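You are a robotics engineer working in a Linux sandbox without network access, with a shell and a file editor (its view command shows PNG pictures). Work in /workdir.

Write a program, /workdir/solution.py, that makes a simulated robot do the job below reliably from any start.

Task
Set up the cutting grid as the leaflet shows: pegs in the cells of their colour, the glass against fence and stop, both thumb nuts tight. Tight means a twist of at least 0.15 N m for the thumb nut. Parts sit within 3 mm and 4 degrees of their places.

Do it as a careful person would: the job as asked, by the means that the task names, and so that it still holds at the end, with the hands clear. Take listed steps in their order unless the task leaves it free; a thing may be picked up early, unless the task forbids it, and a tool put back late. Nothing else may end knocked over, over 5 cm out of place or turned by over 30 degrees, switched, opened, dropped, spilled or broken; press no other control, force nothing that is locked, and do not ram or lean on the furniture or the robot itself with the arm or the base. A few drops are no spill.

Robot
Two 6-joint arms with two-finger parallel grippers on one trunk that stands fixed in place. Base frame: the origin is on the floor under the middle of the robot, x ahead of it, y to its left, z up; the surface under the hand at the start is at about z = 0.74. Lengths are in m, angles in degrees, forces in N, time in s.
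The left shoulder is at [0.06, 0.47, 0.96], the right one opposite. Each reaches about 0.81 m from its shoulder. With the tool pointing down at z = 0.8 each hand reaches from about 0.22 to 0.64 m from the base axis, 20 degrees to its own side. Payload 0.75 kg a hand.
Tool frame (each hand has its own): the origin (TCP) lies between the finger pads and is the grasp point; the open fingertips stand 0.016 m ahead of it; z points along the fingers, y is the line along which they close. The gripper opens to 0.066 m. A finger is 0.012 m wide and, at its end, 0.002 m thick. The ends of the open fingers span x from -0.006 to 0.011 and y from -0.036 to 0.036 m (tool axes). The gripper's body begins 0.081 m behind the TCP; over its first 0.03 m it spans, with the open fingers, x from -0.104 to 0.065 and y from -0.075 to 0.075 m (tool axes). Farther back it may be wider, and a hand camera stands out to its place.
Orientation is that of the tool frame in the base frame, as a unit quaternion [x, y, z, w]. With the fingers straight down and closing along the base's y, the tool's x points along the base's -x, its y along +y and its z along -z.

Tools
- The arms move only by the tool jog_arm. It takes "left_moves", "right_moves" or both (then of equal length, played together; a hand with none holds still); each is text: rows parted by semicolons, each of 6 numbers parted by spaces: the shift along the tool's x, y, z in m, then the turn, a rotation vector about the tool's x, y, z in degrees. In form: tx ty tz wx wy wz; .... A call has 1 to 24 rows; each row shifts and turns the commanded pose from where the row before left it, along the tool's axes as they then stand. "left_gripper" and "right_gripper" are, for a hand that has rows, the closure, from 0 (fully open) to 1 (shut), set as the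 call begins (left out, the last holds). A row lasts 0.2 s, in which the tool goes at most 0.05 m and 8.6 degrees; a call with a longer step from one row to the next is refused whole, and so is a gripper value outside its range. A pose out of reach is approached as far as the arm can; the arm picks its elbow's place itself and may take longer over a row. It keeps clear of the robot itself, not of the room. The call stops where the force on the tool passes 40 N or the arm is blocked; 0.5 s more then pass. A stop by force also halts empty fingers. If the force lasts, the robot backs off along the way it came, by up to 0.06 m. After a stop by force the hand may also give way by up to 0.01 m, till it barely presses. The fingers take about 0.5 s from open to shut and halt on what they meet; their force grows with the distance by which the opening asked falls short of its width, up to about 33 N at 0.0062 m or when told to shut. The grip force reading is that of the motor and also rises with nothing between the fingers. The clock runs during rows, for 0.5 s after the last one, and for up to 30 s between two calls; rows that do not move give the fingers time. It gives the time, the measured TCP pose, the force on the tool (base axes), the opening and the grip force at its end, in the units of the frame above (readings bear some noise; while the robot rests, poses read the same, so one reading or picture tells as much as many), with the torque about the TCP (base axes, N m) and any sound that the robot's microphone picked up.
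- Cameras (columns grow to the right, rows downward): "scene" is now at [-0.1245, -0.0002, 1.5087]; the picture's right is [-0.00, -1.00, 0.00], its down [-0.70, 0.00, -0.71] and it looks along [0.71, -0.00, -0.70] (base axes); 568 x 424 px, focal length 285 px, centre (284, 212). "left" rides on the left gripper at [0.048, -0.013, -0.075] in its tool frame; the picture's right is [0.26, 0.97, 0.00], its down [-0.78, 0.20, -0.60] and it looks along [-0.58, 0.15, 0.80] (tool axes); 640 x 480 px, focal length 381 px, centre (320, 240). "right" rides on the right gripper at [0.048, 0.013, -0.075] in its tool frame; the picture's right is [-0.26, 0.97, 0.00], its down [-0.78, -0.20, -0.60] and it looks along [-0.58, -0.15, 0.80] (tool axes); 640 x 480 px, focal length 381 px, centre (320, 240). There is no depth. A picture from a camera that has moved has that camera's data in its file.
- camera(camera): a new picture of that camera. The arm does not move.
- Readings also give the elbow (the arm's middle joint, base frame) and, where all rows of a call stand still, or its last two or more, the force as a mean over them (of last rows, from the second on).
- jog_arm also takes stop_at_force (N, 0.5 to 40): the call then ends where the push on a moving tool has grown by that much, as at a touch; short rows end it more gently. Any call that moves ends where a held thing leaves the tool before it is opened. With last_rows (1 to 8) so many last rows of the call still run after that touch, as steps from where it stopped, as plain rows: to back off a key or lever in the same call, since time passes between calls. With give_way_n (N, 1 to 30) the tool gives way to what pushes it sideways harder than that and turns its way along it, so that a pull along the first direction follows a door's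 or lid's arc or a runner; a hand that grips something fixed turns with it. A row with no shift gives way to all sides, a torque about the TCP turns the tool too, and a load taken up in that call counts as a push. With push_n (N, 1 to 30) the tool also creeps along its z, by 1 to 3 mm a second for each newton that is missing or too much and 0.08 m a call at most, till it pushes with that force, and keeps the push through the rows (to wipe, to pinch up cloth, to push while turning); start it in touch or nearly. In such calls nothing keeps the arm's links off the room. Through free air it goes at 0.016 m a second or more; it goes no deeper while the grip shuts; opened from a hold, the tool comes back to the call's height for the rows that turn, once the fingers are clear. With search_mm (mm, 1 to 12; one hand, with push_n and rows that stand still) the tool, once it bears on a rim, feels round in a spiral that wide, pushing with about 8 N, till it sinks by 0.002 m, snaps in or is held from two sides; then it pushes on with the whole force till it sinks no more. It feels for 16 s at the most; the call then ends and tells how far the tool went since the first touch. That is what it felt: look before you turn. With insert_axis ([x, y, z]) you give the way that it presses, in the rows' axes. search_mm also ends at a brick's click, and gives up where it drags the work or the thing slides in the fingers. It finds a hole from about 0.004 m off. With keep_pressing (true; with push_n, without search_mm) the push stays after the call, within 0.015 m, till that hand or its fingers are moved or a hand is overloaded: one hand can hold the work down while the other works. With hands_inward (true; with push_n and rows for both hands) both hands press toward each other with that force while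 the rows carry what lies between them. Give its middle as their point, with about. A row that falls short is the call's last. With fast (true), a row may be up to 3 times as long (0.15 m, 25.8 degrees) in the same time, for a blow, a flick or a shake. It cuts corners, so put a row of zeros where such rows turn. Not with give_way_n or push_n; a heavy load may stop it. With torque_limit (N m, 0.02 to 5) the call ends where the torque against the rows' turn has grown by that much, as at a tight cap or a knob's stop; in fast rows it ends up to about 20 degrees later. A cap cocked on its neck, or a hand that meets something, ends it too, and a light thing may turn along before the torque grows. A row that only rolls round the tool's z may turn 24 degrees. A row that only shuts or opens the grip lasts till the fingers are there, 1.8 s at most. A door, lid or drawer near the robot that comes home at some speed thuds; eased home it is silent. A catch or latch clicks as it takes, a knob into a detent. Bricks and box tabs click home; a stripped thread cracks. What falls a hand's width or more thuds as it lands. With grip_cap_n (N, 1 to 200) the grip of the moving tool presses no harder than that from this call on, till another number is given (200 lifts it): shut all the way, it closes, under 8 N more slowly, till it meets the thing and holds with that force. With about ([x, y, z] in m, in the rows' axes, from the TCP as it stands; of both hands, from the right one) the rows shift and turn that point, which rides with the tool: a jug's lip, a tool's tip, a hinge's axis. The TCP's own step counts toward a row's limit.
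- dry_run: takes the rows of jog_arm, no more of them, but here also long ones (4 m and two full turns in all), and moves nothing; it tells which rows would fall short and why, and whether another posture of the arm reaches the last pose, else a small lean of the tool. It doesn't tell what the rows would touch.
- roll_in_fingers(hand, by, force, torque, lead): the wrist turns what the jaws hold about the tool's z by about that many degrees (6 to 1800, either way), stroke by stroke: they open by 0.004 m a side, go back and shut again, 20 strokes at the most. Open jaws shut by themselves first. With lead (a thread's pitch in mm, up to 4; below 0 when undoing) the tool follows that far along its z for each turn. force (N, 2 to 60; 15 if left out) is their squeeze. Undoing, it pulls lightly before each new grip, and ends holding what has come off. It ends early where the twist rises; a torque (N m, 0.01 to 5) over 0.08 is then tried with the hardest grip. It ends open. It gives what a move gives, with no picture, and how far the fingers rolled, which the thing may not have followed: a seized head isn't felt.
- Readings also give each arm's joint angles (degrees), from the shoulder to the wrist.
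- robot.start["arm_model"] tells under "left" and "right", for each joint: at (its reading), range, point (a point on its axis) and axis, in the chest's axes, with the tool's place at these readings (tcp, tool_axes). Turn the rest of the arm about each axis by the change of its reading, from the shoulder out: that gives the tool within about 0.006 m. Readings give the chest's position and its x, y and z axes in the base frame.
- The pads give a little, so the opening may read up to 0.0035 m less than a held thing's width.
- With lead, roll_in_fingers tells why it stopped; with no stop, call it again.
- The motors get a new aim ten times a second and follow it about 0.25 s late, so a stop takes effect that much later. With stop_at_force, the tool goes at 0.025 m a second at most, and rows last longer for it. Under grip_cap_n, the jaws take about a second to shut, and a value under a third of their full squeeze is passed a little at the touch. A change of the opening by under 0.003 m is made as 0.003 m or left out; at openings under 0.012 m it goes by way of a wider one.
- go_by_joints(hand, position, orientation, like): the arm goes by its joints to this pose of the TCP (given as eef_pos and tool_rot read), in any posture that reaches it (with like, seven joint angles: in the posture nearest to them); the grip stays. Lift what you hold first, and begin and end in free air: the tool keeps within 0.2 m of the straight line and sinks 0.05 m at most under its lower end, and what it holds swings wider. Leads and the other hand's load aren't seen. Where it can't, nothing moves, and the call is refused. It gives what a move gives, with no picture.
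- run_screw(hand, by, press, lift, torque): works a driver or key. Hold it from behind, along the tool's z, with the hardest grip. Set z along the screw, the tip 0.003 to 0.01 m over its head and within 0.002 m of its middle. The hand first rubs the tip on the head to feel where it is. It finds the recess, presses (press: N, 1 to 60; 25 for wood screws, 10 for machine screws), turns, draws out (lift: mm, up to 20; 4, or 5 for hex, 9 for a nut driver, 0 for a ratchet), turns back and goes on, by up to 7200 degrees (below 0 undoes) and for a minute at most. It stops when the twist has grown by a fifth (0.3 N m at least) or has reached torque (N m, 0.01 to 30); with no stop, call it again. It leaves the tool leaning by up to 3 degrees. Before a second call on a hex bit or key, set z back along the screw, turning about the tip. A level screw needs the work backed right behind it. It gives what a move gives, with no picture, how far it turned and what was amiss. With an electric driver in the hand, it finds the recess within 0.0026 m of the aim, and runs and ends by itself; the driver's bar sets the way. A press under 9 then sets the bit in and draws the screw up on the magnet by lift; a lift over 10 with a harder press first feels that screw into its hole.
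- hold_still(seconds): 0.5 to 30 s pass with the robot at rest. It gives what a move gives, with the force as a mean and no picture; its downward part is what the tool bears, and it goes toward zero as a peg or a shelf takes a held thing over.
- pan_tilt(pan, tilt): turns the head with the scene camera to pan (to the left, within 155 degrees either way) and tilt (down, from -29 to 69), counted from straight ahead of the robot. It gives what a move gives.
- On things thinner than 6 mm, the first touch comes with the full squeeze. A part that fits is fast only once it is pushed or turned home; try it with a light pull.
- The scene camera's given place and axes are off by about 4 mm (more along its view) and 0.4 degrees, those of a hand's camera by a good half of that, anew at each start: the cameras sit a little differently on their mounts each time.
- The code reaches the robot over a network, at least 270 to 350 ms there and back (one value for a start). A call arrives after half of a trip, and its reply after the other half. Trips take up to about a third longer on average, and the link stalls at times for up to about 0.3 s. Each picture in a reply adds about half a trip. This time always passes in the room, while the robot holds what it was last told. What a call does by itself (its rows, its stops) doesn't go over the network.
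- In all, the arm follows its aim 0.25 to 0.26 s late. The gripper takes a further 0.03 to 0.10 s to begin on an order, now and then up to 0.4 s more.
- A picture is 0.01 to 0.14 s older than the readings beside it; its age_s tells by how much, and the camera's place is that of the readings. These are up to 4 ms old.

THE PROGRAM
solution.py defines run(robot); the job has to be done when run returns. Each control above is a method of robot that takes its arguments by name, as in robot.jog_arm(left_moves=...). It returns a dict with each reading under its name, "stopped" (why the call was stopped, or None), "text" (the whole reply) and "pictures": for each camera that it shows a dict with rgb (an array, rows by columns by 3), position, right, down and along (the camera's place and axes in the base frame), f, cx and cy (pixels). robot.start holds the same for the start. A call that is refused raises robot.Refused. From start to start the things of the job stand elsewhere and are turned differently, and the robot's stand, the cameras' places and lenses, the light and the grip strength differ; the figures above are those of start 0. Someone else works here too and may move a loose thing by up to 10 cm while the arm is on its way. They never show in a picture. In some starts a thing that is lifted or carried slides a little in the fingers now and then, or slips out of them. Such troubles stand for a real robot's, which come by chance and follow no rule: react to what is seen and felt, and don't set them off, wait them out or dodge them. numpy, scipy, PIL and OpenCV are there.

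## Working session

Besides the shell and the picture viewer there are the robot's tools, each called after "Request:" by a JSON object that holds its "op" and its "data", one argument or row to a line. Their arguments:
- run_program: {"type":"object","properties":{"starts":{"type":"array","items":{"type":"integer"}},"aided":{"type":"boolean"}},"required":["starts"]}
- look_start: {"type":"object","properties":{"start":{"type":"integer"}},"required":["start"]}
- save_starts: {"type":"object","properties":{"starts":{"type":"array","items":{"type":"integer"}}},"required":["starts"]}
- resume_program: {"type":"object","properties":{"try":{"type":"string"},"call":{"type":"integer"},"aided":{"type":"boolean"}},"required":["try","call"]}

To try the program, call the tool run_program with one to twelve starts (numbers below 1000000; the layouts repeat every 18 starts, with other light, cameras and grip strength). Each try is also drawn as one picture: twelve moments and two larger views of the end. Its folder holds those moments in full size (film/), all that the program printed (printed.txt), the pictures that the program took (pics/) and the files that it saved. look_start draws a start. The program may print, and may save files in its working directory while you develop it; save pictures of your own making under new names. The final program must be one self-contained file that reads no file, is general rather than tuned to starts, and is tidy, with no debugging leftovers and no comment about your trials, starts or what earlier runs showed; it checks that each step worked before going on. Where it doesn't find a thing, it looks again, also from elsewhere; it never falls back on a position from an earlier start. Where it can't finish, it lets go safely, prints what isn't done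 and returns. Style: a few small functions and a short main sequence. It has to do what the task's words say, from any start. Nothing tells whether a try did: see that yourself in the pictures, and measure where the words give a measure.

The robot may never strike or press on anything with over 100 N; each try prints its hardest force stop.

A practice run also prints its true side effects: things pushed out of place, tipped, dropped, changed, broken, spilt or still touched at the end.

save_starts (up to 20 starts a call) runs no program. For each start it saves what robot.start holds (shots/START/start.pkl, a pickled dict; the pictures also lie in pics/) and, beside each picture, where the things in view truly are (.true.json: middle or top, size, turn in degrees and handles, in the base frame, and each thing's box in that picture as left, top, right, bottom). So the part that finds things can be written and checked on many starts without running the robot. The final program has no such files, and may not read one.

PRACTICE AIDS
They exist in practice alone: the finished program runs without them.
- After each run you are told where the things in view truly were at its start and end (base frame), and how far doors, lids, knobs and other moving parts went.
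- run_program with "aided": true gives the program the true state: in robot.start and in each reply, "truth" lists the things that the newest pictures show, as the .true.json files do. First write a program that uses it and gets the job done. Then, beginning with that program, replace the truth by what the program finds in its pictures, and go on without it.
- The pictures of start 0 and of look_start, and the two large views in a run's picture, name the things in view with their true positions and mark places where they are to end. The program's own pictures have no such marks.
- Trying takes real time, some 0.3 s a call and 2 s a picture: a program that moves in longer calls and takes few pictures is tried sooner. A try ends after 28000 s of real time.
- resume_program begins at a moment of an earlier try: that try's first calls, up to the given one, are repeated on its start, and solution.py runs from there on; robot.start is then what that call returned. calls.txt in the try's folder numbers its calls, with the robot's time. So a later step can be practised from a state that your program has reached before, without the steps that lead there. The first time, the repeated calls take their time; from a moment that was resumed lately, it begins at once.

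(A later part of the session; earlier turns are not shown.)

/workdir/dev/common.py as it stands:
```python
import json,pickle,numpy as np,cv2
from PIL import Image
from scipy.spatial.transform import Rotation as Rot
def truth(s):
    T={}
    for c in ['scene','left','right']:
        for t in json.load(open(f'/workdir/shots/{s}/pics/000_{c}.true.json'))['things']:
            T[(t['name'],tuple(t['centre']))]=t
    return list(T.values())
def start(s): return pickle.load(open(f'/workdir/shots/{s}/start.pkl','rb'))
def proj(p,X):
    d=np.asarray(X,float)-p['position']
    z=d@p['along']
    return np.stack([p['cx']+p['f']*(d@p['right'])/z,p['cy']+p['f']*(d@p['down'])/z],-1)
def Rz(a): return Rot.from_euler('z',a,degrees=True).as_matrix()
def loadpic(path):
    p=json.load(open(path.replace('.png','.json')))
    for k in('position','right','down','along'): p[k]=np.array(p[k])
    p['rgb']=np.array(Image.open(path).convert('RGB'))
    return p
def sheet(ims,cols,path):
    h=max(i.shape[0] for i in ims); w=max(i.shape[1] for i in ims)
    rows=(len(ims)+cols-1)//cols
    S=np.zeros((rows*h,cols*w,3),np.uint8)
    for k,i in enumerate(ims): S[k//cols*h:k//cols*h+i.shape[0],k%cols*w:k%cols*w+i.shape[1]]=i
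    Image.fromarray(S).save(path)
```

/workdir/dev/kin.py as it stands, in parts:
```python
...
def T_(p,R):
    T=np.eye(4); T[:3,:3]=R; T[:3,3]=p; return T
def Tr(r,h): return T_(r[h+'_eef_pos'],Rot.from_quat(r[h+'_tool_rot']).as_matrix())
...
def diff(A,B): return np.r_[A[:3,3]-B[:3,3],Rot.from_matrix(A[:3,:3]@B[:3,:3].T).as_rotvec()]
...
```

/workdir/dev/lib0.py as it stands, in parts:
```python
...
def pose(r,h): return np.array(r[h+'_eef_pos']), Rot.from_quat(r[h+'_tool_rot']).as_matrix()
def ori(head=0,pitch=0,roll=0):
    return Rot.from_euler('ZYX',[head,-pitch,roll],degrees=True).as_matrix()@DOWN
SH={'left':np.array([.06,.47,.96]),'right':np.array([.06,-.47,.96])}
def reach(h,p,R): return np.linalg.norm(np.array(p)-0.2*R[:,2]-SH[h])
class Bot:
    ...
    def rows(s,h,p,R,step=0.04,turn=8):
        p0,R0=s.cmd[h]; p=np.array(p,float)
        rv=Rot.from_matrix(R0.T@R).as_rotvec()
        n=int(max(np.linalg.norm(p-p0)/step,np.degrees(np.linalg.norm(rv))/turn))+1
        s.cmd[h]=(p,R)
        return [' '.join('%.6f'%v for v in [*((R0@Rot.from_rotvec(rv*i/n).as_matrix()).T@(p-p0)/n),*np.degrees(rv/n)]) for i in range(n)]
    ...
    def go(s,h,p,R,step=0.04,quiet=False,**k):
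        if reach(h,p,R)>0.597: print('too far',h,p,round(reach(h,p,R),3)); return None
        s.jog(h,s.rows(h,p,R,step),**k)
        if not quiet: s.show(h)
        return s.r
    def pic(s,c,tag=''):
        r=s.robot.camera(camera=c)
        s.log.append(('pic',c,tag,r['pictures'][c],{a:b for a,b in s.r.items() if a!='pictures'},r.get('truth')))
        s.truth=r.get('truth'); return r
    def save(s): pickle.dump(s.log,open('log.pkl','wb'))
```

```bash
cd /workdir/dev; cat > vis0.py <<'EOF'
import numpy as np, cv2
from scipy.spatial.transform import Rotation as Rot
from scipy.ndimage import map_coordinates
from kin import T_, diff
P=0.018
def camT(p): return T_(p['position'],Rot.from_matrix(np.c_[p['right'],p['down'],p['along']]).as_matrix())
def exp6(x): return T_(x[:3],Rot.from_rotvec(x[3:]).as_matrix())
def ap(T,X): return X@T[:3,:3].T+T[:3,3]
def pix(p,Xc): return Xc[...,:2]/np.maximum(Xc[...,2:],1e-3)*p['f']+[p['cx']-.5,p['cy']-.5]
def samp(img,uv): return map_coordinates(img,[uv[...,1],uv[...,0]],order=1,mode='nearest')
def lattice():
    X=[];D=[]
    for i in range(17):
        for j in range(12):
            for o in(-.004,0,.004): X.append([(i-8)*P,(j-5.5)*P+o,0]); D.append([0,1,0])
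    for i in range(16):
        for j in range(13):
            for o in(-.004,0,.004): X.append([(i-7.5)*P+o,(j-6)*P,0]); D.append([1,0,0])
    return np.array(X),np.array(D,float)
LX,LD=lattice()
def ridge_step(p,L,T,sel,reach,prior,T0):
    X=LX[sel];D=LD[sel];N=np.cross(D,[0,0,1])
    s=np.linspace(-reach,reach,33)
    def at(o): return samp(L,pix(p,ap(T,X[:,None]+N[:,None]*(s+o)[None,:,None])))
    Xc=ap(T,X); uv=pix(p,Xc); t=pix(p,ap(T,X+D*1e-4))-uv; t/=np.linalg.norm(t,axis=1)[:,None]; n=np.c_[t[:,1],-t[:,0]]
    sc=np.sum((pix(p,ap(T,X+N*1e-4))-uv)*n,1)/1e-4
    e=np.maximum(0.0004,1.0/np.abs(sc))[:,None]
    def at(o): return samp(L,pix(p,ap(T,X[:,None]+N[:,None]*(s[None]+o)[...,None])))
    a=at(-.001+e)-at(-.001-e); b=at(.001-e)-at(.001+e)
    r=np.sqrt(np.maximum(a,0)*np.maximum(b,0))
    k=np.clip(r.argmax(1),1,31); I=np.arange(len(k)); r0,r1,r2=r[I,k-1],r[I,k],r[I,k+1]
    off=(s[k]+(s[1]-s[0])*np.clip((r0-r2)/(2*(r0-2*r1+r2)-1e-9),-1,1))*sc
    ok=(r1>0.12)&(r1>=r0)&(r1>=r2)
    z=Xc[:,2:]; g=p['f']/z*np.c_[n,-np.sum(n*Xc[:,:2],1)/z[:,0]]
    g=g@T[:3,:3]; J=np.c_[g,np.cross(X,g)]
    x=np.zeros(6); d0=np.linalg.inv(T)@T0; x0=np.r_[d0[:3,3],Rot.from_matrix(d0[:3,:3]).as_rotvec()]
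    for it in range(6):
        res=off-J@x; c=np.maximum(np.abs(sc)*reach*(0.5 if it<3 else 0.2),0.5)
        w=ok/(1+(res/c)**2)**2
        x=np.linalg.solve(J.T@(J*w[:,None])+prior,J.T@(w*off)+prior@x0)
    return T@exp6(x),res[ok],ok
def fit_grid(p,T):
    rgb=p['rgb'].astype(np.float32); L=np.log(cv2.GaussianBlur(rgb.mean(2),(0,0),0.7)+12)
    dark=cv2.dilate((cv2.morphologyEx((rgb.max(2)<48).astype(np.uint8),cv2.MORPH_OPEN,np.ones((15,15)))),np.ones((7,7)))
    T0=T.copy(); prior=np.diag([1/.02**2]*3+[1/.03**2]*3)*4
    def vis(T):
        Xc=ap(T,LX); uv=pix(p,Xc)
        return (Xc[:,2]>0.03)&(uv>5).all(1)&(uv<[634,474]).all(1)&(samp(dark,uv)==0)
    v=vis(T); uv=pix(p,ap(T,LX)); c=np.median(uv[v],0); c=LX[v][np.argmin(np.linalg.norm(uv[v]-c,axis=1))]
    best=None
    for a in np.radians([-6,-3,0,3,6]):
      for dx in np.arange(-.009,.009,.0015):
        for dy in np.arange(-.009,.009,.0015):
            M=T@T_(c,np.eye(3))@exp6(np.array([dx,dy,0,0,0,a]))@T_(-c,np.eye(3))
            m=v&(np.linalg.norm(LX-c,axis=1)<.035)
            sc=samp(L,pix(p,ap(M,LX[m]))).mean()
            if best is None or sc>best[0]: best=(sc,M)
    T=best[1]
    for rad,reach in[(.03,.005),(.045,.005),(.06,.005),(.08,.004),(.11,.004),(.15,.004),(.4,.003),(.4,.002),(.4,.0012)]:
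        T,res,ok=ridge_step(p,L,T,vis(T)&(np.linalg.norm(LX-c,axis=1)<rad),reach,prior,T0)
    # whole-cell shift
    ii,jj=np.meshgrid(np.arange(-4,20),np.arange(-4,16),indexing='ij')
    C=np.stack([(ii-7.5)*P,(jj-5.5)*P,0*ii],-1); uv=pix(p,ap(T,C))
    seen=(uv>3).all(-1)&(uv<[636,476]).all(-1)&(samp(dark,uv)==0)
    col=np.stack([samp(cv2.GaussianBlur(rgb[...,k],(0,0),1.5),uv) for k in range(3)],-1)+4
    ch=np.log(col); ch-=ch.mean(-1,keepdims=True); ch-=np.median(ch[4:20,4:16][seen[4:20,4:16]],0)
    ref=np.array([[0,0,0],[.7,-.35,-.35],[.55,.35,-.9],[-.6,-.1,.7],[-.25,.27,-.02]])
    cls=np.argmin(np.linalg.norm(ch[...,None,:]-ref,axis=-1),-1)
    M=np.full((24,20),4); M[4:20,4:16]=0
    for k,cs in{1:[(1,3),(5,3)],2:[(1,5),(1,6)],3:[(7,1),(8,1),(7,10),(8,10)]}.items():
        for i,j in cs: M[i+4,j+4]=k
    sh=max(((a,b) for a in range(-3,4) for b in range(-3,4)),key=lambda s:((np.roll(M,s,(0,1))==cls)*seen*np.where((cls>0)&(cls<4),5,1)).sum()-.1*np.hypot(*s))
    T=T@T_([sh[0]*P,sh[1]*P,0],np.eye(3))
    for reach in(.002,.0012,.001): T,res,ok=ridge_step(p,L,T,vis(T),reach,prior*0.01,T)
    return T,res,ok,sh
EOF
cat > t3.py <<'EOF'
from common import *; from kin import *; from vis0 import *
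import sys
np.set_printoptions(suppress=True,linewidth=200,precision=2)
L=pickle.load(open(sys.argv[1]+'/log.pkl','rb'))
out=[];ims=[]
for e in L:
    if e[0]!='pic' or e[2]!='cal': continue
    _,h,tag,p,r,tr=e
    g=[t for t in L[2][5] if 'waffle' in t['name']][0]
    G=T_(np.array(g['centre'])+[0,0,.008],Rz(g['yaw']))
    C=camT(p); T,res,ok,sh=fit_grid(p,np.linalg.inv(C)@G)
    Ct=G@np.linalg.inv(T); Tt=Ct@np.linalg.inv(C)@Tr(r,h); d=diff(Tt,Tr(r,h))
    print(h,ok.sum(),len(ok),'mad %.2f'%np.median(np.abs(res)),sh,'tcp err',d[:3]*1e3,np.degrees(d[3:]))
    out.append((h,r,C,T,G))
    im=p['rgb'].copy()
    for u in pix(p,ap(T,LX)): cv2.circle(im,tuple(np.round(u*8).astype(int)),8,(255,0,255),-1,cv2.LINE_AA,3)
    ims.append(im)
pickle.dump(out,open(sys.argv[1]+'/cal.pkl','wb'))
sheet([ims[i] for i in(0,5,25,30)],2,'v.png')
EOF
python3 t3.py ../runs/004_start0
```

```text
left 617 618 mad 0.08 (0, 0) tcp err [-4.15 -6.73  7.47] [-1.09 -1.17 -1.06]
left 1008 1018 mad 0.06 (-1, 0) tcp err [-2.2   3.05  5.4 ] [-0.4  -1.2  -1.03]
left 1086 1100 mad 0.06 (-1, 0) tcp err [-1.9  -1.36  6.6 ] [-0.8  -0.91 -1.39]
left 777 779 mad 0.06 (0, 0) tcp err [-5.44 -8.75  7.49] [-1.54 -0.63 -1.5 ]
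left 905 908 mad 0.06 (-1, 0) tcp err [-2.39 -3.21  6.32] [-0.98 -1.07 -1.03]
left 923 925 mad 0.07 (0, 0) tcp err [0.85 1.13 5.74] [-0.28 -1.16 -1.04]
left 862 875 mad 0.08 (-1, 0) tcp err [-3.8  -4.57  6.71] [-1.19 -0.96 -1.16]
left 876 1115 mad 0.07 (1, 0) tcp err [0.99 6.47 2.69] [ 0.88 -1.04 -0.87]
left 1025 1030 mad 0.05 (0, 0) tcp err [-2.85 -2.01  7.28] [-0.91 -0.88 -1.27]
left 1110 1124 mad 0.05 (0, 0) tcp err [-0.57  3.52  5.59] [-0.27 -1.21 -1.05]
left 565 566 mad 0.07 (0, 0) tcp err [-3.23 -7.16  6.99] [-0.97 -1.19 -1.18]
left 880 890 mad 0.06 (0, 0) tcp err [-9.08 -8.04  8.1 ] [-1.59 -0.5  -1.5 ]
left 799 802 mad 0.08 (0, 0) tcp err [-3.7  -4.85  7.11] [-1.09 -1.13 -0.87]
left 1108 1116 mad 0.06 (0, 0) tcp err [1.19 2.54 4.7 ] [-0.05 -1.22 -0.81]
left 652 653 mad 0.07 (0, 0) tcp err [-1.99 -5.71  7.85] [-0.93 -1.31 -0.99]
left 852 854 mad 0.07 (0, 0) tcp err [-3.19 -4.57  7.02] [-0.98 -1.19 -0.62]
left 926 962 mad 0.07 (-1, 0) tcp err [-9.86 -4.64  7.3 ] [-1.68 -0.   -1.83]
left 869 875 mad 0.07 (0, 0) tcp err [-1.34 -1.44  7.01] [-0.86 -0.91 -1.17]
left 825 827 mad 0.05 (-1, 0) tcp err [-6.   -4.02  8.88] [-1.44 -0.86 -1.12]
left 1003 1024 mad 0.06 (-1, 0) tcp err [-5.76 -0.86  7.77] [-1.41 -0.75 -1.36]
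left 969 971 mad 0.05 (0, 0) tcp err [-3.93 -5.75  8.92] [-1.42 -0.97 -1.03]
left 1135 1145 mad 0.05 (0, 0) tcp err [0.76 1.39 5.88] [-0.26 -1.15 -1.06]
right 836 838 mad 0.06 (0, 0) tcp err [ 1.38  0.95 -1.83] [-2.6  -2.24  2.24]
right 981 995 mad 0.07 (0, -2) tcp err [3.15 3.01 4.08] [-1.67 -3.42  1.41]
right 1061 1061 mad 0.07 (0, 0) tcp err [2.89 1.42 0.68] [-2.74 -1.94  2.22]
right 1004 1017 mad 0.07 (1, -2) tcp err [4.54 2.3  2.74] [-1.88 -3.18  1.6 ]
right 1079 1088 mad 0.06 (-1, 0) tcp err [-1.62 -0.22 -2.8 ] [-3.15 -0.96  2.21]
right 1093 1104 mad 0.06 (1, -1) tcp err [4.44 2.96 2.03] [-2.02 -2.7   2.56]
right 875 875 mad 0.09 (0, -1) tcp err [ 3.65 -1.1  -0.62] [-2.47 -2.8   1.24]
right 962 963 mad 0.06 (-1, 0) tcp err [-1.57  0.98 -2.07] [-3.   -1.09  2.69]
right 1077 1077 mad 0.05 (0, 0) tcp err [3.07 1.7  0.74] [-2.58 -2.38  1.97]
right 625 627 mad 0.06 (0, 0) tcp err [ 1.71  1.63 -0.91] [-2.46 -2.45  2.17]
right 1011 1150 mad 0.09 (-1, 2) tcp err [-1.08  2.25 -0.28] [-2.58 -1.33  3.19]
right 1206 1206 mad 0.06 (-1, 1) tcp err [-0.67  1.88 -1.85] [-2.82 -1.52  2.7 ]
right 850 853 mad 0.07 (0, -1) tcp err [ 3.55 -1.15 -0.02] [-2.43 -2.83  1.16]
right 1147 1151 mad 0.05 (0, -1) tcp err [4.51 2.1  0.83] [-2.18 -2.73  2.21]
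right 666 668 mad 0.07 (0, 0) tcp err [ 1.5  -1.58 -2.54] [-2.82 -1.87  2.14]
right 1083 1083 mad 0.06 (0, 0) tcp err [ 2.78  0.57 -0.35] [-2.69 -2.05  1.96]
right 971 973 mad 0.05 (0, 0) tcp err [ 1.31  2.08 -0.56] [-2.54 -1.99  2.83]
right 1155 1155 mad 0.06 (-1, 0) tcp err [ 1.08  0.21 -0.51] [-3.11 -1.31  2.15]
right 989 1002 mad 0.06 (1, 0) tcp err [1.55 4.89 1.46] [-2.32 -2.42  2.75]
right 850 850 mad 0.06 (-1, 0) tcp err [-0.15  0.04 -3.6 ] [-2.88 -1.69  2.19]
right 961 973 mad 0.06 (-1, 0) tcp err [-2.61 -0.58 -4.47] [-2.99 -1.04  2.37]
right 957 962 mad 0.07 (0, -1) tcp err [ 3.16 -0.23  0.03] [-2.54 -2.83  1.26]
```

```bash
cd /workdir/dev; cat > t4.py <<'EOF'
from common import *; from kin import *; from vis0 import *
import sys
from scipy.optimize import least_squares
np.set_printoptions(suppress=True,linewidth=200,precision=2)
run=sys.argv[1]; st=start(int(run.split('start')[1])); K={h:Kin(st,h) for h in('left','right')}
D=pickle.load(open(run+'/cal.pkl','rb'))
L=pickle.load(open(run+'/log.pkl','rb'))
cm={}
for e in L:
    if e[0]=='jog': cm[e[3]['t']]=T_(*e[2])
def grav(k,q):
    T,Pt,A=k.fk(q,True); g=np.array([0,0,-9.81])
    ms=[(1,(Pt[1]+Pt[2])/2+(Pt[2]-Pt[1])*.2,.8),(2,Pt[2]+(Pt[4]-Pt[2])*.35,.32),(3,Pt[2]+(Pt[4]-Pt[2])*.85,.41),(4,Pt[4]+(T[:3,3]-Pt[4])*.2,.11),(5,T[:3,3]+T[:3,:3]@[.015,0,-.11],.6)]
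    return np.array([sum(A[j]@np.cross(c-Pt[j],m*g) for l,c,m in ms if l>=j) for j in range(6)])
for h in K:
    k=K[h]; rows=[]
    for hh,r,C,T,G in D:
        if hh!=h: continue
        q=k.ik(Tr(r,h),qr(r,h)); qc=k.ik(cm[r['t']],q)
        rows.append((q,C,T,G,grav(k,q),np.degrees(qc-q),k.fk(q)))
    def model(x,row,use):
        q,C,T,G,tau,lag,F=row
        dq=np.radians(x[:6]+use[0]*x[6:12]*tau+use[1]*x[21:27]*np.tanh(tau/.05)+use[2]*x[27:33]*lag)
        Cm=k.fk(q+dq)@np.linalg.inv(F)@C@exp6(np.r_[x[12:15]*1e-3,np.radians(x[15:18])])
        Gm=G@exp6(np.r_[x[18:20]*1e-3,0,0,0,np.radians(x[20])])
        X=np.linalg.inv(C)@F
        d=diff(Gm@np.linalg.inv(T)@X,Cm@X)
        return np.r_[d[:3]*1e3,np.degrees(d[3:])]
    for use in([0,0,0],[1,0,0],[1,1,0],[1,1,1]):
        sig=np.r_[[3]*6,[.1,.3,.3,1,1,1],[3]*3,[.4]*3,.5,.5,.4,[.5]*6,[.5]*6]
        f=lambda x:np.r_[np.concatenate([model(x,r,use)/[.4,.4,.4,.1,.1,.1] for r in rows]),x/sig]
        s=least_squares(f,np.zeros(33),loss='soft_l1'); x=s.x
        R=np.array([model(x,r,use) for r in rows])
        print(h,use,'rms',R.std(0)); print('  off',x[:6],'comp',x[6:12],'cam',x[12:18],'grid',x[18:21],'\n  play',x[21:27],'lag',x[27:33])
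    use=[1,0,0]
    for r in rows:
        e=model(x*np.r_[np.ones(21),np.zeros(12)],r,use); e=np.r_[e[:3]*1e-3,np.radians(e[3:])]
        if h=='left': print(np.degrees(np.linalg.solve(k.jac(r[0]),e)),'tau',r[4],'lag',r[5])
EOF
python3 t4.py ../runs/004_start0
```

```text
left [0, 0, 0] rms [0.32 0.47 0.88 0.14 0.08 0.06]
  off [ 0.61 -0.2   0.04 -0.41 -1.29 -0.19] comp [-0. -0. -0.  0. -0.  0.] cam [-1.17  0.73 -6.5   0.14 -0.23 -0.18] grid [2.58 0.72 0.15] 
  play [0. 0. 0. 0. 0. 0.] lag [0. 0. 0. 0. 0. 0.]
left [1, 0, 0] rms [0.39 0.41 0.88 0.11 0.08 0.06]
  off [ 0.6  -0.21 -0.16 -0.4  -1.28 -0.2 ] comp [-0.   -0.01  0.07  0.69  0.07 -0.15] cam [-1.17  0.4  -6.28  0.17 -0.21 -0.18] grid [2.36 0.7  0.17] 
  play [0. 0. 0. 0. 0. 0.] lag [0. 0. 0. 0. 0. 0.]
left [1, 1, 0] rms [0.39 0.41 0.88 0.11 0.08 0.06]
  off [ 0.6  -0.2  -0.16 -0.4  -1.28 -0.19] comp [-0.   -0.01  0.07  0.59  0.29 -0.02] cam [-1.18  0.39 -6.27  0.17 -0.21 -0.18] grid [2.35 0.7  0.18] 
  play [-0.   -0.01 -0.    0.02 -0.03 -0.1 ] lag [0. 0. 0. 0. 0. 0.]
left [1, 1, 1] rms [0.38 0.44 0.65 0.1  0.06 0.06]
  off [ 0.54 -0.23  0.26 -0.31 -1.3  -0.13] comp [-0.   -0.02 -0.02  0.51 -0.01 -0.  ] cam [-1.13  0.27 -6.23  0.13 -0.22 -0.15] grid [1.48 0.57 0.27] 
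  play [-0.   -0.01  0.01  0.04  0.02 -0.02] lag [ 0.16 -0.01 -0.22  0.22 -0.21  0.06]
[ 0.01  0.01  0.16 -0.09  0.02  0.04] tau [ 0.    8.62  3.27 -0.07 -0.05  0.  ] lag [ 0.16  0.84 -0.89 -0.31  0.25  0.41]
[ 0.02 -0.01  0.06  0.17 -0.03 -0.28] tau [ 0.    4.73  2.64 -0.07  0.02 -0.01] lag [-0.17 -0.97  0.23 -0.36  0.21  0.19]
[ 0.02  0.06  0.08 -0.03 -0.18 -0.11] tau [ 0.    6.63  2.91  0.13 -0.06  0.01] lag [ 0.23  0.91 -0.68 -0.82  0.43 -0.04]
[ 0.    0.   -0.2   0.13  0.23 -0.13] tau [ 0.    7.64  3.13  0.07 -0.03  0.  ] lag [ 0.12  0.82 -0.64  0.1   0.19  0.47]
[-0.05  0.05  0.04 -0.15 -0.07 -0.04] tau [ 0.    7.31  3.1   0.01 -0.23  0.  ] lag [-0.15  0.57 -0.59 -0.14  0.26 -0.28]
[-0.03  0.03  0.3   0.05 -0.18 -0.15] tau [ 0.    7.87  3.12  0.02 -0.01 -0.  ] lag [-0.    0.83 -0.66 -0.55 -0.28  0.16]
[-0.02  0.05 -0.04 -0.11  0.02 -0.05] tau [ 0.    7.44  3.03 -0.   -0.18  0.01] lag [ 0.24 -0.94 -0.4  -0.22  0.15  0.66]
[-0.04  0.02  0.17 -0.3  -0.04  0.02] tau [ 0.    4.94  2.91 -0.11 -0.02  0.  ] lag [ 0.05 -0.14 -0.72 -0.98  0.12  0.64]
[-0.04 -0.07  0.29 -0.06 -0.29  0.04] tau [ 0.    7.86  3.3   0.22 -0.1   0.01] lag [ 0.17  1.12 -1.24 -0.82  0.7   0.71]
[-0.06 -0.06  0.08 -0.04 -0.01 -0.16] tau [ 0.    4.1   3.08 -0.    0.06  0.01] lag [ 0.06 -1.    0.5  -0.66 -0.43  0.51]
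[ 0.04  0.08  0.06 -0.1   0.13  0.04] tau [ 0.    7.99  3.11 -0.06 -0.04  0.  ] lag [ 0.11  0.92 -0.76 -0.03  0.39  0.45]
[ 0.02 -0.03 -0.16  0.05  0.22  0.07] tau [ 0.    8.95  3.38  0.15 -0.02  0.  ] lag [-0.01  0.22  0.07  0.01 -0.29  0.21]
[ 0.    0.06  0.1  -0.05 -0.03 -0.01] tau [ 0.    8.42  3.13 -0.13 -0.14 -0.  ] lag [-0.15  0.86 -0.75  0.05  0.45 -0.3 ]
[-0.09  0.02  0.37 -0.06 -0.24 -0.09] tau [ 0.    7.7   3.24 -0.03 -0.04 -0.01] lag [-0.13 -1.54 -0.92 -0.39  0.29 -0.  ]
[ 0.01  0.05  0.07  0.01  0.14 -0.06] tau [ 0.    7.66  3.1  -0.15  0.03 -0.01] lag [ 0.27  0.72 -0.37 -0.37 -0.3   0.77]
[-0.04 -0.09  0.41 -0.09 -0.17  0.02] tau [ 0.    8.74  3.27 -0.15 -0.16 -0.  ] lag [ 0.07  1.04 -1.2  -0.41  0.6   0.06]
[ 0.05 -0.12 -0.18  0.28  0.04 -0.31] tau [0.   5.64 2.69 0.09 0.02 0.01] lag [ 0.28 -1.06  0.35 -0.23 -0.23  0.35]
[-0.    0.    0.19  0.02 -0.23 -0.03] tau [ 0.    7.94  3.15  0.14 -0.12 -0.01] lag [ 0.01  1.19 -1.32 -0.65  0.76 -0.24]
[-0.02 -0.   -0.11  0.06  0.14 -0.08] tau [ 0.    7.25  3.14 -0.08  0.02 -0.01] lag [ 0.15 -1.53  0.32 -0.14 -0.13  0.59]
[-0.04 -0.1  -0.11  0.24  0.07 -0.31] tau [ 0.    4.41  2.95 -0.01  0.1  -0.01] lag [ 0.   -1.    0.56 -0.32 -0.25  0.27]
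[-0.09 -0.05 -0.01  0.12  0.19 -0.09] tau [ 0.    7.56  3.41 -0.08  0.05 -0.01] lag [-0.14  0.78 -0.56  0.17  0.06  0.11]
[-0.05  0.05  0.11 -0.14 -0.09 -0.04] tau [ 0.    6.43  3.1   0.05 -0.09 -0.01] lag [ 0.08 -1.16 -0.03 -0.81  0.35  0.12]
right [0, 0, 0] rms [0.27 0.24 0.56 0.04 0.04 0.03]
  off [ 0.84  0.48 -0.49 -3.39  1.14 -0.47] comp [ 0.  0. -0.  0. -0.  0.] cam [-0.77  1.57  0.12 -0.11  0.    0.02] grid [ 2.8  -0.44  0.27] 
  play [0. 0. 0. 0. 0. 0.] lag [0. 0. 0. 0. 0. 0.]
right [1, 0, 0] rms [0.27 0.23 0.57 0.04 0.04 0.03]
  off [ 0.84  0.41 -0.37 -3.39  1.15 -0.46] comp [-0.    0.01 -0.04 -0.02  0.08 -0.13] cam [-0.76  1.5   0.19 -0.1   0.    0.02] grid [ 2.82 -0.44  0.27] 
  play [0. 0. 0. 0. 0. 0.] lag [0. 0. 0. 0. 0. 0.]
right [1, 1, 0] rms [0.26 0.23 0.57 0.04 0.04 0.04]
  off [ 0.84  0.39 -0.37 -3.39  1.17 -0.46] comp [-0.    0.01 -0.04 -0.29  0.03 -0.02] cam [-0.76  1.43  0.24 -0.1  -0.    0.02] grid [ 2.81 -0.44  0.27] 
  play [ 0.    0.01 -0.01  0.04  0.01 -0.08] lag [0. 0. 0. 0. 0. 0.]
right [1, 1, 1] rms [0.27 0.2  0.52 0.04 0.04 0.04]
  off [ 0.85  0.41 -0.26 -3.39  1.15 -0.45] comp [ 0.    0.01 -0.08 -0.23  0.2  -0.02] cam [-0.77  1.52  0.05 -0.1   0.01  0.02] grid [ 2.8  -0.44  0.27] 
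  play [-0.    0.01 -0.01  0.03 -0.01 -0.08] lag [-0.06 -0.02 -0.05 -0.04 -0.03 -0.02]
```

```bash
cd /workdir; cat > solution.py <<'EOF'
import sys; sys.path.insert(0,'/workdir/dev')
from lib0 import *
def run(robot):
    b=Bot(robot)
    park={'left':[0.3,0.45,1.0],'right':[0.3,-0.45,1.0]}
    for h in SH: b.go(h,park[h],ori())
    b.pic('scene'); T=b.truth
    for t in T:
        if 'waffle' in t['name'] or 'leaflet' in t['name'] or 'rest' in t['name']: continue
        h='left' if t['centre'][1]>0 else 'right'
        b.pic('scene'); t=min([u for u in b.truth if u['name']==t['name']] or [t],key=lambda u:np.linalg.norm(np.subtract(u['centre'],t['centre'])))
        c=np.array(t['centre']); out=np.degrees(np.arctan2(*(c-SH[h])[1::-1]))
        heads=sorted([(t['yaw']+k*45-out+180)%360-180 for k in range(8)],key=abs)[:4]
        for hd in sorted(heads):
            hd+=out; d=np.array([np.cos(np.radians(hd)),np.sin(np.radians(hd)),0])
            p=c-0.055*d; p[2]=0.797; R=ori(hd,28)
            if reach(h,p,R)>0.59: continue
            b.go(h,p+[0,0,.05],R); b.go(h,p,R); b.pic(h,t['name']); b.go(h,p+[0,0,.05],R)
        b.go(h,c*[1,1,0]+[-.03,0,.9],ori())
    b.go('right',park['right'],ori())
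    h='left'; R=ori(-45)
    b.go(h,[0.42,0.24,0.85],R,left_gripper=1); b.go(h,[0.42,0.235,0.762],R)
    for i in range(9):
        b.go(h,[0.42,0.225-0.01*i,0.762],R,step=.005,stop_at_force=30)
        if b.r['stopped']: break
    b.pic('left','push')
    p,R=pose(b.r,h); b.go(h,b.cmd[h][0]+[0,0.01,.1],R)
    b.save()
EOF
```

```text
(no output)
```

Request:
{"op": "run_program", "data": {
  "starts": [0],
  "aided": true
}}

```text
start 0: the program ran to its end; ended at 206 s after 156 calls; force stops 0; side effects: none; picture: runs/005_start0/film.png
truly, at the start (base frame, m): waffle cutting grid middle [0.442, 0.059, 0.748], turned -89.0 degrees; squaring fence middle [0.465, 0.409, 0.752], turned 10.0 degrees; glass stop middle [0.401, 0.3, 0.753], turned 136.0 degrees; bar foot middle [0.291, 0.423, 0.757], turned 175.0 degrees; bar foot middle [0.347, -0.175, 0.757], turned -10.0 degrees; long teal glass strip middle [0.567, 0.329, 0.759], turned -92.0 degrees; guide bar middle [0.464, -0.308, 0.747], turned -58.0 degrees; thumb nut middle [0.53, -0.143, 0.748], turned -130.0 degrees; thumb nut middle [0.587, -0.15, 0.748], turned -90.0 degrees; strip rest middle [0.567, 0.329, 0.749], turned -92.0 degrees
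truly, at the end (base frame, m): waffle cutting grid middle [0.442, 0.059, 0.748], turned -89.0 degrees; squaring fence middle [0.465, 0.409, 0.752], turned 10.0 degrees; glass stop middle [0.401, 0.3, 0.753], turned 136.0 degrees; bar foot middle [0.291, 0.423, 0.757], turned 175.0 degrees; bar foot middle [0.347, -0.175, 0.757], turned -10.0 degrees; long teal glass strip middle [0.567, 0.329, 0.759], turned -92.0 degrees; guide bar middle [0.464, -0.308, 0.747], turned -58.0 degrees; thumb nut middle [0.53, -0.143, 0.748], turned -130.0 degrees; thumb nut middle [0.587, -0.15, 0.748], turned -90.0 degrees; strip rest middle [0.567, 0.329, 0.749], turned -92.0 degrees
1 -1.4  3.2] [ 0.46  0.   -0.11] F [-15.3, -11.0, -2.2] w 0.066 
 right t 172.1 [ 0.532 -0.15   0.847] err [ -1.2  -3.3 -17.5] [-0.97  1.98 -0.83] F [11.9, 10.2, -4.9] w 0.066 
 right t 173.3 [ 0.532 -0.15   0.797] err [2.7 1.1 8.9] [ 0.67 -0.24 -0.31] F [2.0, 1.6, 4.3] w 0.066 
 right t 174.9 [ 0.532 -0.15   0.847] err [ -4.   -4.9 -21.3] [-1.22  1.65 -0.3 ] F [0.8, -0.9, -6.1] w 0.066 
 right t 177.0 [ 0.5481 -0.1889  0.847 ] err [ -4.8  -2.  -17.9] [-0.63  1.74 -0.15] F [-1.9, -0.2, -4.7] w 0.066 
 right t 178.2 [ 0.5481 -0.1889  0.797 ] err [1.8 2.4 7.4] [ 0.64 -0.17 -0.04] F [2.6, 1.9, 3.6] w 0.066 
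 right t 179.8 [ 0.5481 -0.1889  0.847 ] err [ -5.4  -1.6 -21.1] [-0.48  2.17  0.06] F [-0.1, -0.2, -6.7] w 0.066 
 right t 181.9 [ 0.587 -0.205  0.847] err [-0.7  0.8  2.5] [ 0.25 -0.02 -0.26] F [-13.4, -3.9, 0.8] w 0.066 
 right t 183.2 [ 0.587 -0.205  0.797] err [1.7 0.9 7.1] [0.41 0.06 0.1 ] F [3.2, 0.4, 4.2] w 0.066 
 right t 184.8 [ 0.587 -0.205  0.847] err [ -5.5  -1.1 -24.1] [-0.16  2.67 -0.  ] F [-0.6, -0.3, -6.0] w 0.066 
too far right [ 0.557 -0.15   0.9  ] 0.607
 right t 188.1 [ 0.3  -0.45  1.  ] err [ 3.7  2.2 -3.1] [1.15 0.34 0.34] F [9.2, 1.8, 0.9] w 0.066 
 left t 190.1 [0.42 0.24 0.85] err [-83.7 -39.3  51.5] [  0.4    0.96 -24.64] F [9.6, -8.5, -0.2] w 0.0 
 left t 191.5 [0.42  0.235 0.762] err [-85.2 -41.2  64.9] [ -0.76  -0.93 -25.3 ] F [1.5, -1.0, 4.4] w 0.0 
 left t 192.7 [0.42  0.225 0.762] err [-92.9 -37.   60.8] [ -0.43  -0.45 -25.3 ] F [-7.1, 7.7, 2.3] w 0.0 
 left t 194.1 [0.42  0.215 0.762] err [-97.2 -36.   60.9] [ -0.43  -0.45 -25.21] F [-7.1, 9.0, 1.6] w 0.0 
 left t 195.3 [0.42  0.205 0.762] err [-101.1  -35.3   60.8] [ -0.43  -0.45 -25.21] F [-7.0, 9.3, 1.4] w 0.0 
 left t 196.7 [0.42  0.195 0.762] err [-105.6  -34.4   60.9] [ -0.43  -0.45 -25.21] F [-6.6, 8.8, 1.4] w 0.0 
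 left t 198.1 [0.42  0.185 0.762] err [-109.4  -33.7   61.1] [ -0.43  -0.45 -25.21] F [-6.5, 8.7, 1.3] w 0.0 
 left t 199.5 [0.42  0.175 0.762] err [-114.   -32.5   60.6] [ -0.43  -0.45 -25.05] F [-6.7, 8.8, 1.1] w 0.0 
 left t 200.7 [0.42  0.165 0.762] err [-118.1  -31.8   60.8] [ -0.43  -0.45 -25.05] F [-6.6, 9.3, 1.4] w 0.0 
 left t 202.1 [0.42  0.155 0.762] err [-122.2  -31.9   60.9] [ -0.43  -0.45 -25.21] F [-5.9, 9.5, 1.2] w 0.0 
 left t 203.3 [0.42  0.145 0.762] err [-125.9  -30.3   60.8] [ -0.39  -0.34 -25.05] F [-6.6, 10.9, 1.1] w 0.0 
 left t 205.5 [0.42  0.155 0.862] err [-126.1  -30.1   45.3] [  1.28   0.86 -25.06] F [-0.4, -0.3, -6.2] w 0.0
```

```bash
cd /workdir/dev; cat > t5.py <<'EOF'
from common import *; from kin import *
L=pickle.load(open('../runs/005_start0/log.pkl','rb'))
ims=[];n=0
for i,e in enumerate(L):
    if e[0]=='jog':
        _,h,cmd,r=e; d=diff(Tr(r,h),T_(*cmd))
        if np.linalg.norm(d[:3])>0.03 and n<3: n+=1; print(i,np.round(d,3),cmd[0]); print(L[i-1][3]['text'] if L[i-1][0]=='jog' and n==1 else ''); print(r['text'] if n==1 else '')
    if e[0]=='pic' and e[2] not in('','push'):
        im=np.ascontiguousarray(e[3]['rgb'][::-1,::-1]); im=np.clip(im[110:400,130:510]*1.5,0,255).astype(np.uint8); cv2.putText(im,str(i)+e[2],(3,14),0,0.5,(255,255,0)); ims.append(im)
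sheet(ims,5,'v.png'); print(len(ims))
EOF
python3 t5.py
```

```text
49 [ 0.011  0.018  0.057 -0.022 -0.004 -0.438] [0.23620929 0.42779357 0.797     ]
t: 65.0
left_eef_pos: [0.248, 0.4453, 0.854]
left_tool_rot: [0.249, 0.936, -0.073, 0.236]
left_wrist_force: [7.7, 2.8, -1.9]
left_ft_torque: [-0.19, 0.08, -0.12]
left_width: 0.066
left_gripper_force: 0.3
left_joint angles: [-13.6, -28.5, 0.0, 166.4, 45.3, 28.7, -81.2]
left_elbow: [-0.0278, 0.4489, 1.2522]
left hand out of reach, approached as far as the arm can: row 4 (row 4: the arm would meet the robot's body; short by 0.007 m and 7.0 degrees)
right_eef_pos: [0.3, -0.4499, 0.9992]
right_tool_rot: [0.0, 1.0, 0.005, -0.004]
right_wrist_force: [1.6, 0.5, -0.8]
right_ft_torque: [-0.05, -0.01, -0.04]
right_width: 0.066
right_gripper_force: 0.1
right_joint angles: [4.2, -20.8, 0.0, 122.9, 0.7, 78.4, 4.0]
right_elbow: [0.009, -0.4738, 1.2622]
left joints allow a turn about the tool's z of: [20.0, -70.0]
chest position: [0.0, 0.0002, 0.9598]
chest axes: [[1.0, 0.0, 0.0], [0.0, 1.0, 0.0], [0.0, 0.0, 1.0]]
head pan, tilt: [-0.1, 44.6]
t: 66.0
left_eef_pos: [0.2477, 0.4453, 0.8539]
left_tool_rot: [0.249, 0.936, -0.073, 0.236]
left_wrist_force: [8.4, 5.1, -2.0]
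left_ft_torque: [-0.18, 0.13, -0.08]
left_width: 0.066
left_gripper_force: 0.0
left_joint angles: [-13.6, -28.5, 0.0, 166.5, 45.2, 28.7, -81.2]
left_elbow: [-0.0278, 0.4489, 1.2522]
left hand out of reach, approached as far as the arm can: row 1 (row 1: the arm would meet the robot's body; short by 0.025 m and 0.0 degrees)
right_eef_pos: [0.3, -0.4499, 0.9992]
right_tool_rot: [0.0, 1.0, 0.005, -0.004]
right_wrist_force: [1.2, 0.1, -0.3]
right_ft_torque: [-0.05, 0.02, 0.0]
right_width: 0.066
right_gripper_force: 0.1
right_joint angles: [4.2, -20.8, 0.0, 122.9, 0.7, 78.4, 4.0]
right_elbow: [0.009, -0.4738, 1.2622]
left joints allow a turn about the tool's z of: [20.0, -70.0]
chest position: [0.0, 0.0002, 0.9598]
chest axes: [[1.0, 0.0, 0.0], [0.0, 1.0, 0.0], [0.0, 0.0, 1.0]]
head pan, tilt: [-0.1, 44.6]
51 [ 0.007  0.017  0.051 -0.024  0.004 -0.436] [0.23620929 0.42779357 0.847     ]


52 [-0.009  0.02   0.056 -0.015 -0.008 -0.44 ] [0.24886756 0.38764668 0.847     ]


31
```

View /workdir/dev/v.png

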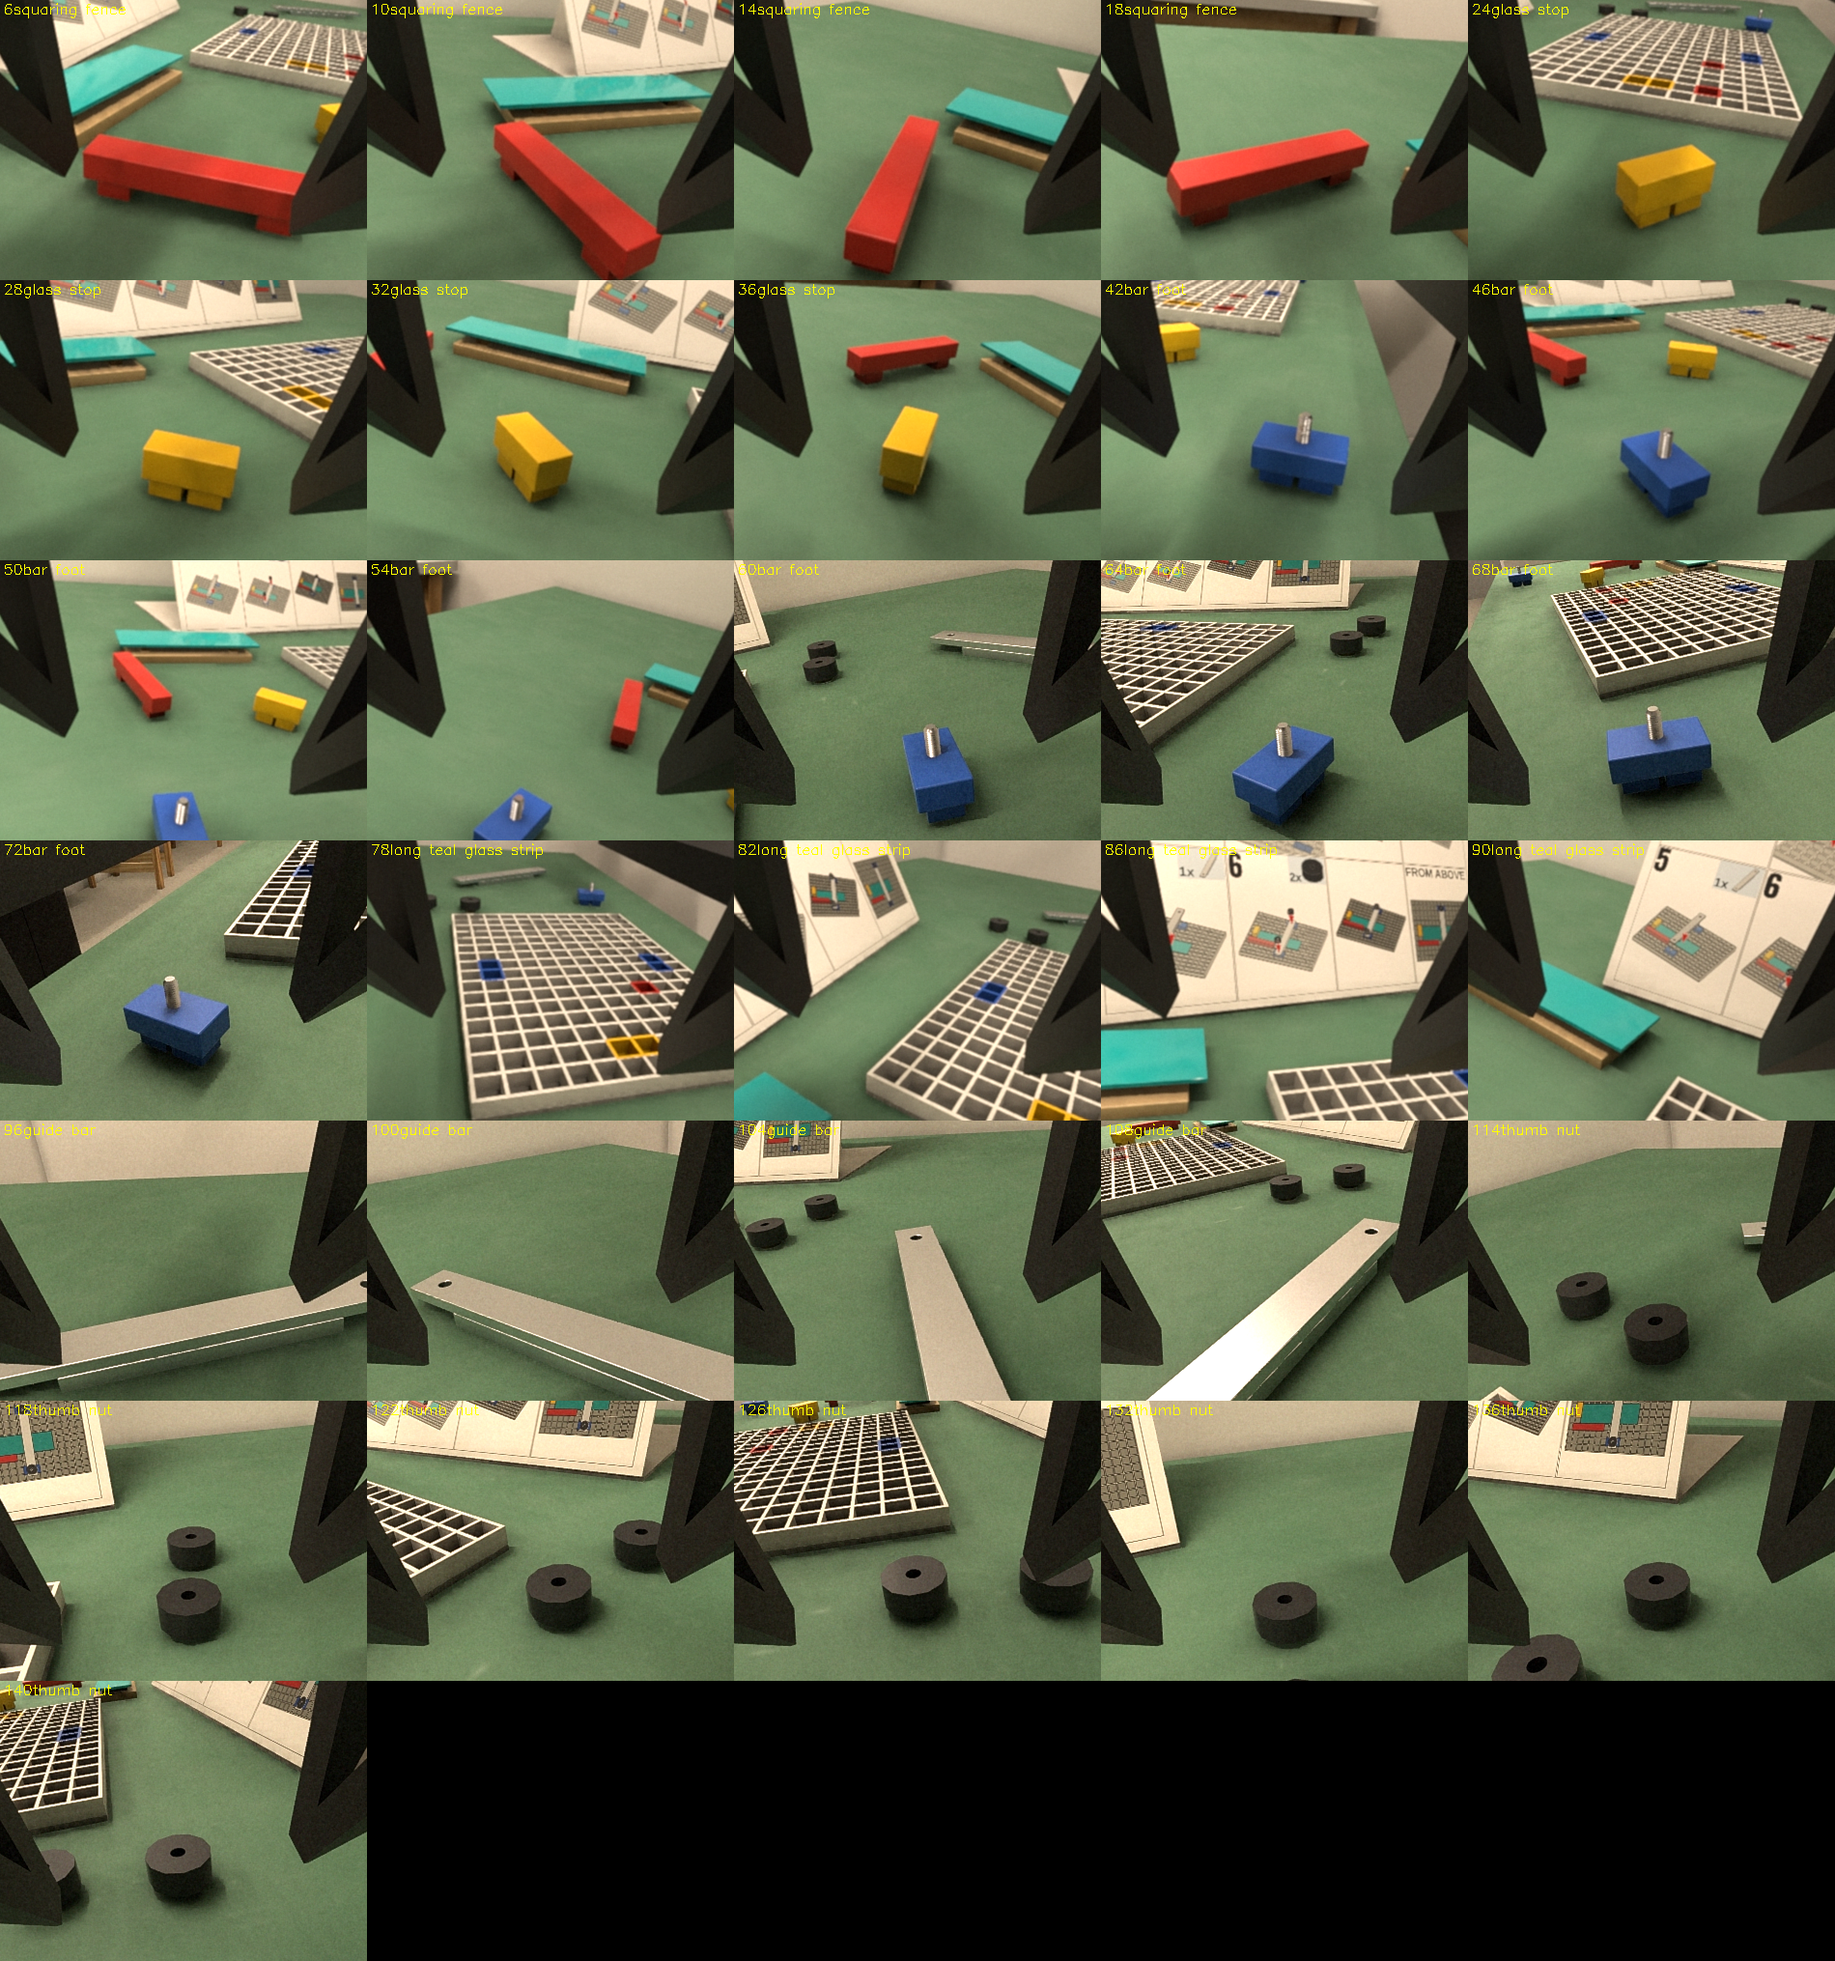

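```bash
cd /workdir/dev; cat > t6.py <<'EOF'
from common import *; from kin import *
np.set_printoptions(suppress=True,linewidth=200,precision=2)
st=start(0); K={h:Kin(st,h) for h in('left','right')}
for run,h in(('004','left'),('004','right'),('005','right')):
    L=pickle.load(open(f'../runs/{run}_start0/log.pkl','rb')); A=[];B=[];Q=[]
    for e in L:
        if e[0]!='jog' or e[1]!=h: continue
        _,h,cmd,r=e; k=K[h]; qm=k.ik(Tr(r,h),qr(r,h)); qc=k.ik(T_(*cmd),qm)
        A.append(np.degrees(qc-qm)); B.append(-k.jac(qm).T@np.r_[r[h+'_wrist_force'],r[h+'_ft_torque']]); Q.append(qm)
    A=np.array(A);B=np.array(B)
    print(run,h,len(A))
    for j in range(6):
        c=np.polyfit(A[:,j],B[:,j],1); print('  j',j,'Nm/deg %.3f (Nm/rad %.1f) bias %.3f zero at %.2f'%(c[0],c[0]*57.3,c[1],-c[1]/c[0]),'res %.3f'%np.std(B[:,j]-np.polyval(c,A[:,j])),'range',np.percentile(A[:,j],[3,97]),np.percentile(B[:,j],[3,97]))
EOF
python3 t6.py
```

```text
004 left 87
  j 0 Nm/deg 0.862 (Nm/rad 49.4) bias -0.107 zero at 0.12 res 0.371 range [-0.14  0.35] [-0.66  0.86]
  j 1 Nm/deg -0.198 (Nm/rad -11.4) bias -0.489 zero at -2.47 res 1.361 range [-1.46  1.07] [-2.77  1.82]
  j 2 Nm/deg 6.131 (Nm/rad 351.3) bias 1.048 zero at -0.17 res 1.406 range [-1.16  0.44] [-4.74  4.13]
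  j 3 Nm/deg -0.014 (Nm/rad -0.8) bias -0.003 zero at -0.24 res 0.136 range [-0.84  0.03] [-0.26  0.25]
  j 4 Nm/deg -3.479 (Nm/rad -199.3) bias 0.281 zero at 0.08 res 1.800 range [-0.29  0.61] [-3.45  2.69]
  j 5 Nm/deg 0.079 (Nm/rad 4.5) bias -0.015 zero at 0.19 res 0.030 range [-0.14  0.65] [-0.06  0.07]
004 right 25
  j 0 Nm/deg 1.938 (Nm/rad 111.0) bias -0.091 zero at 0.05 res 0.661 range [-0.23  0.43] [-1.3   1.79]
  j 1 Nm/deg -0.277 (Nm/rad -15.9) bias -0.809 zero at -2.92 res 0.990 range [-1.83  1.09] [-2.25  1.07]
  j 2 Nm/deg 4.363 (Nm/rad 250.0) bias -0.267 zero at 0.06 res 2.258 range [-1.25  0.63] [-4.6   3.84]
  j 3 Nm/deg 0.103 (Nm/rad 5.9) bias 0.041 zero at -0.39 res 0.201 range [-0.66  0.59] [-0.36  0.42]
  j 4 Nm/deg -0.184 (Nm/rad -10.6) bias -0.850 zero at -4.62 res 2.398 range [-0.52  0.76] [-3.62  2.94]
  j 5 Nm/deg 0.011 (Nm/rad 0.6) bias -0.008 zero at 0.71 res 0.043 range [-0.44  1.08] [-0.08  0.06]
005 right 50
  j 0 Nm/deg 1.324 (Nm/rad 75.9) bias -0.194 zero at 0.15 res 0.525 range [-0.33  0.5 ] [-1.16  1.03]
  j 1 Nm/deg 1.223 (Nm/rad 70.1) bias -0.160 zero at 0.13 res 1.242 range [-2.21  1.04] [-3.22  2.61]
  j 2 Nm/deg 3.939 (Nm/rad 225.7) bias -0.396 zero at 0.10 res 1.166 range [-0.7   0.87] [-3.72  3.1 ]
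  j 3 Nm/deg -0.117 (Nm/rad -6.7) bias -0.020 zero at -0.17 res 0.273 range [-1.27  0.92] [-0.5   0.44]
  j 4 Nm/deg -0.922 (Nm/rad -52.8) bias -0.236 zero at -0.26 res 1.152 range [-0.93  0.57] [-2.7   1.99]
  j 5 Nm/deg -0.037 (Nm/rad -2.1) bias 0.003 zero at 0.07 res 0.040 range [-0.79  1.03] [-0.09  0.06]
```

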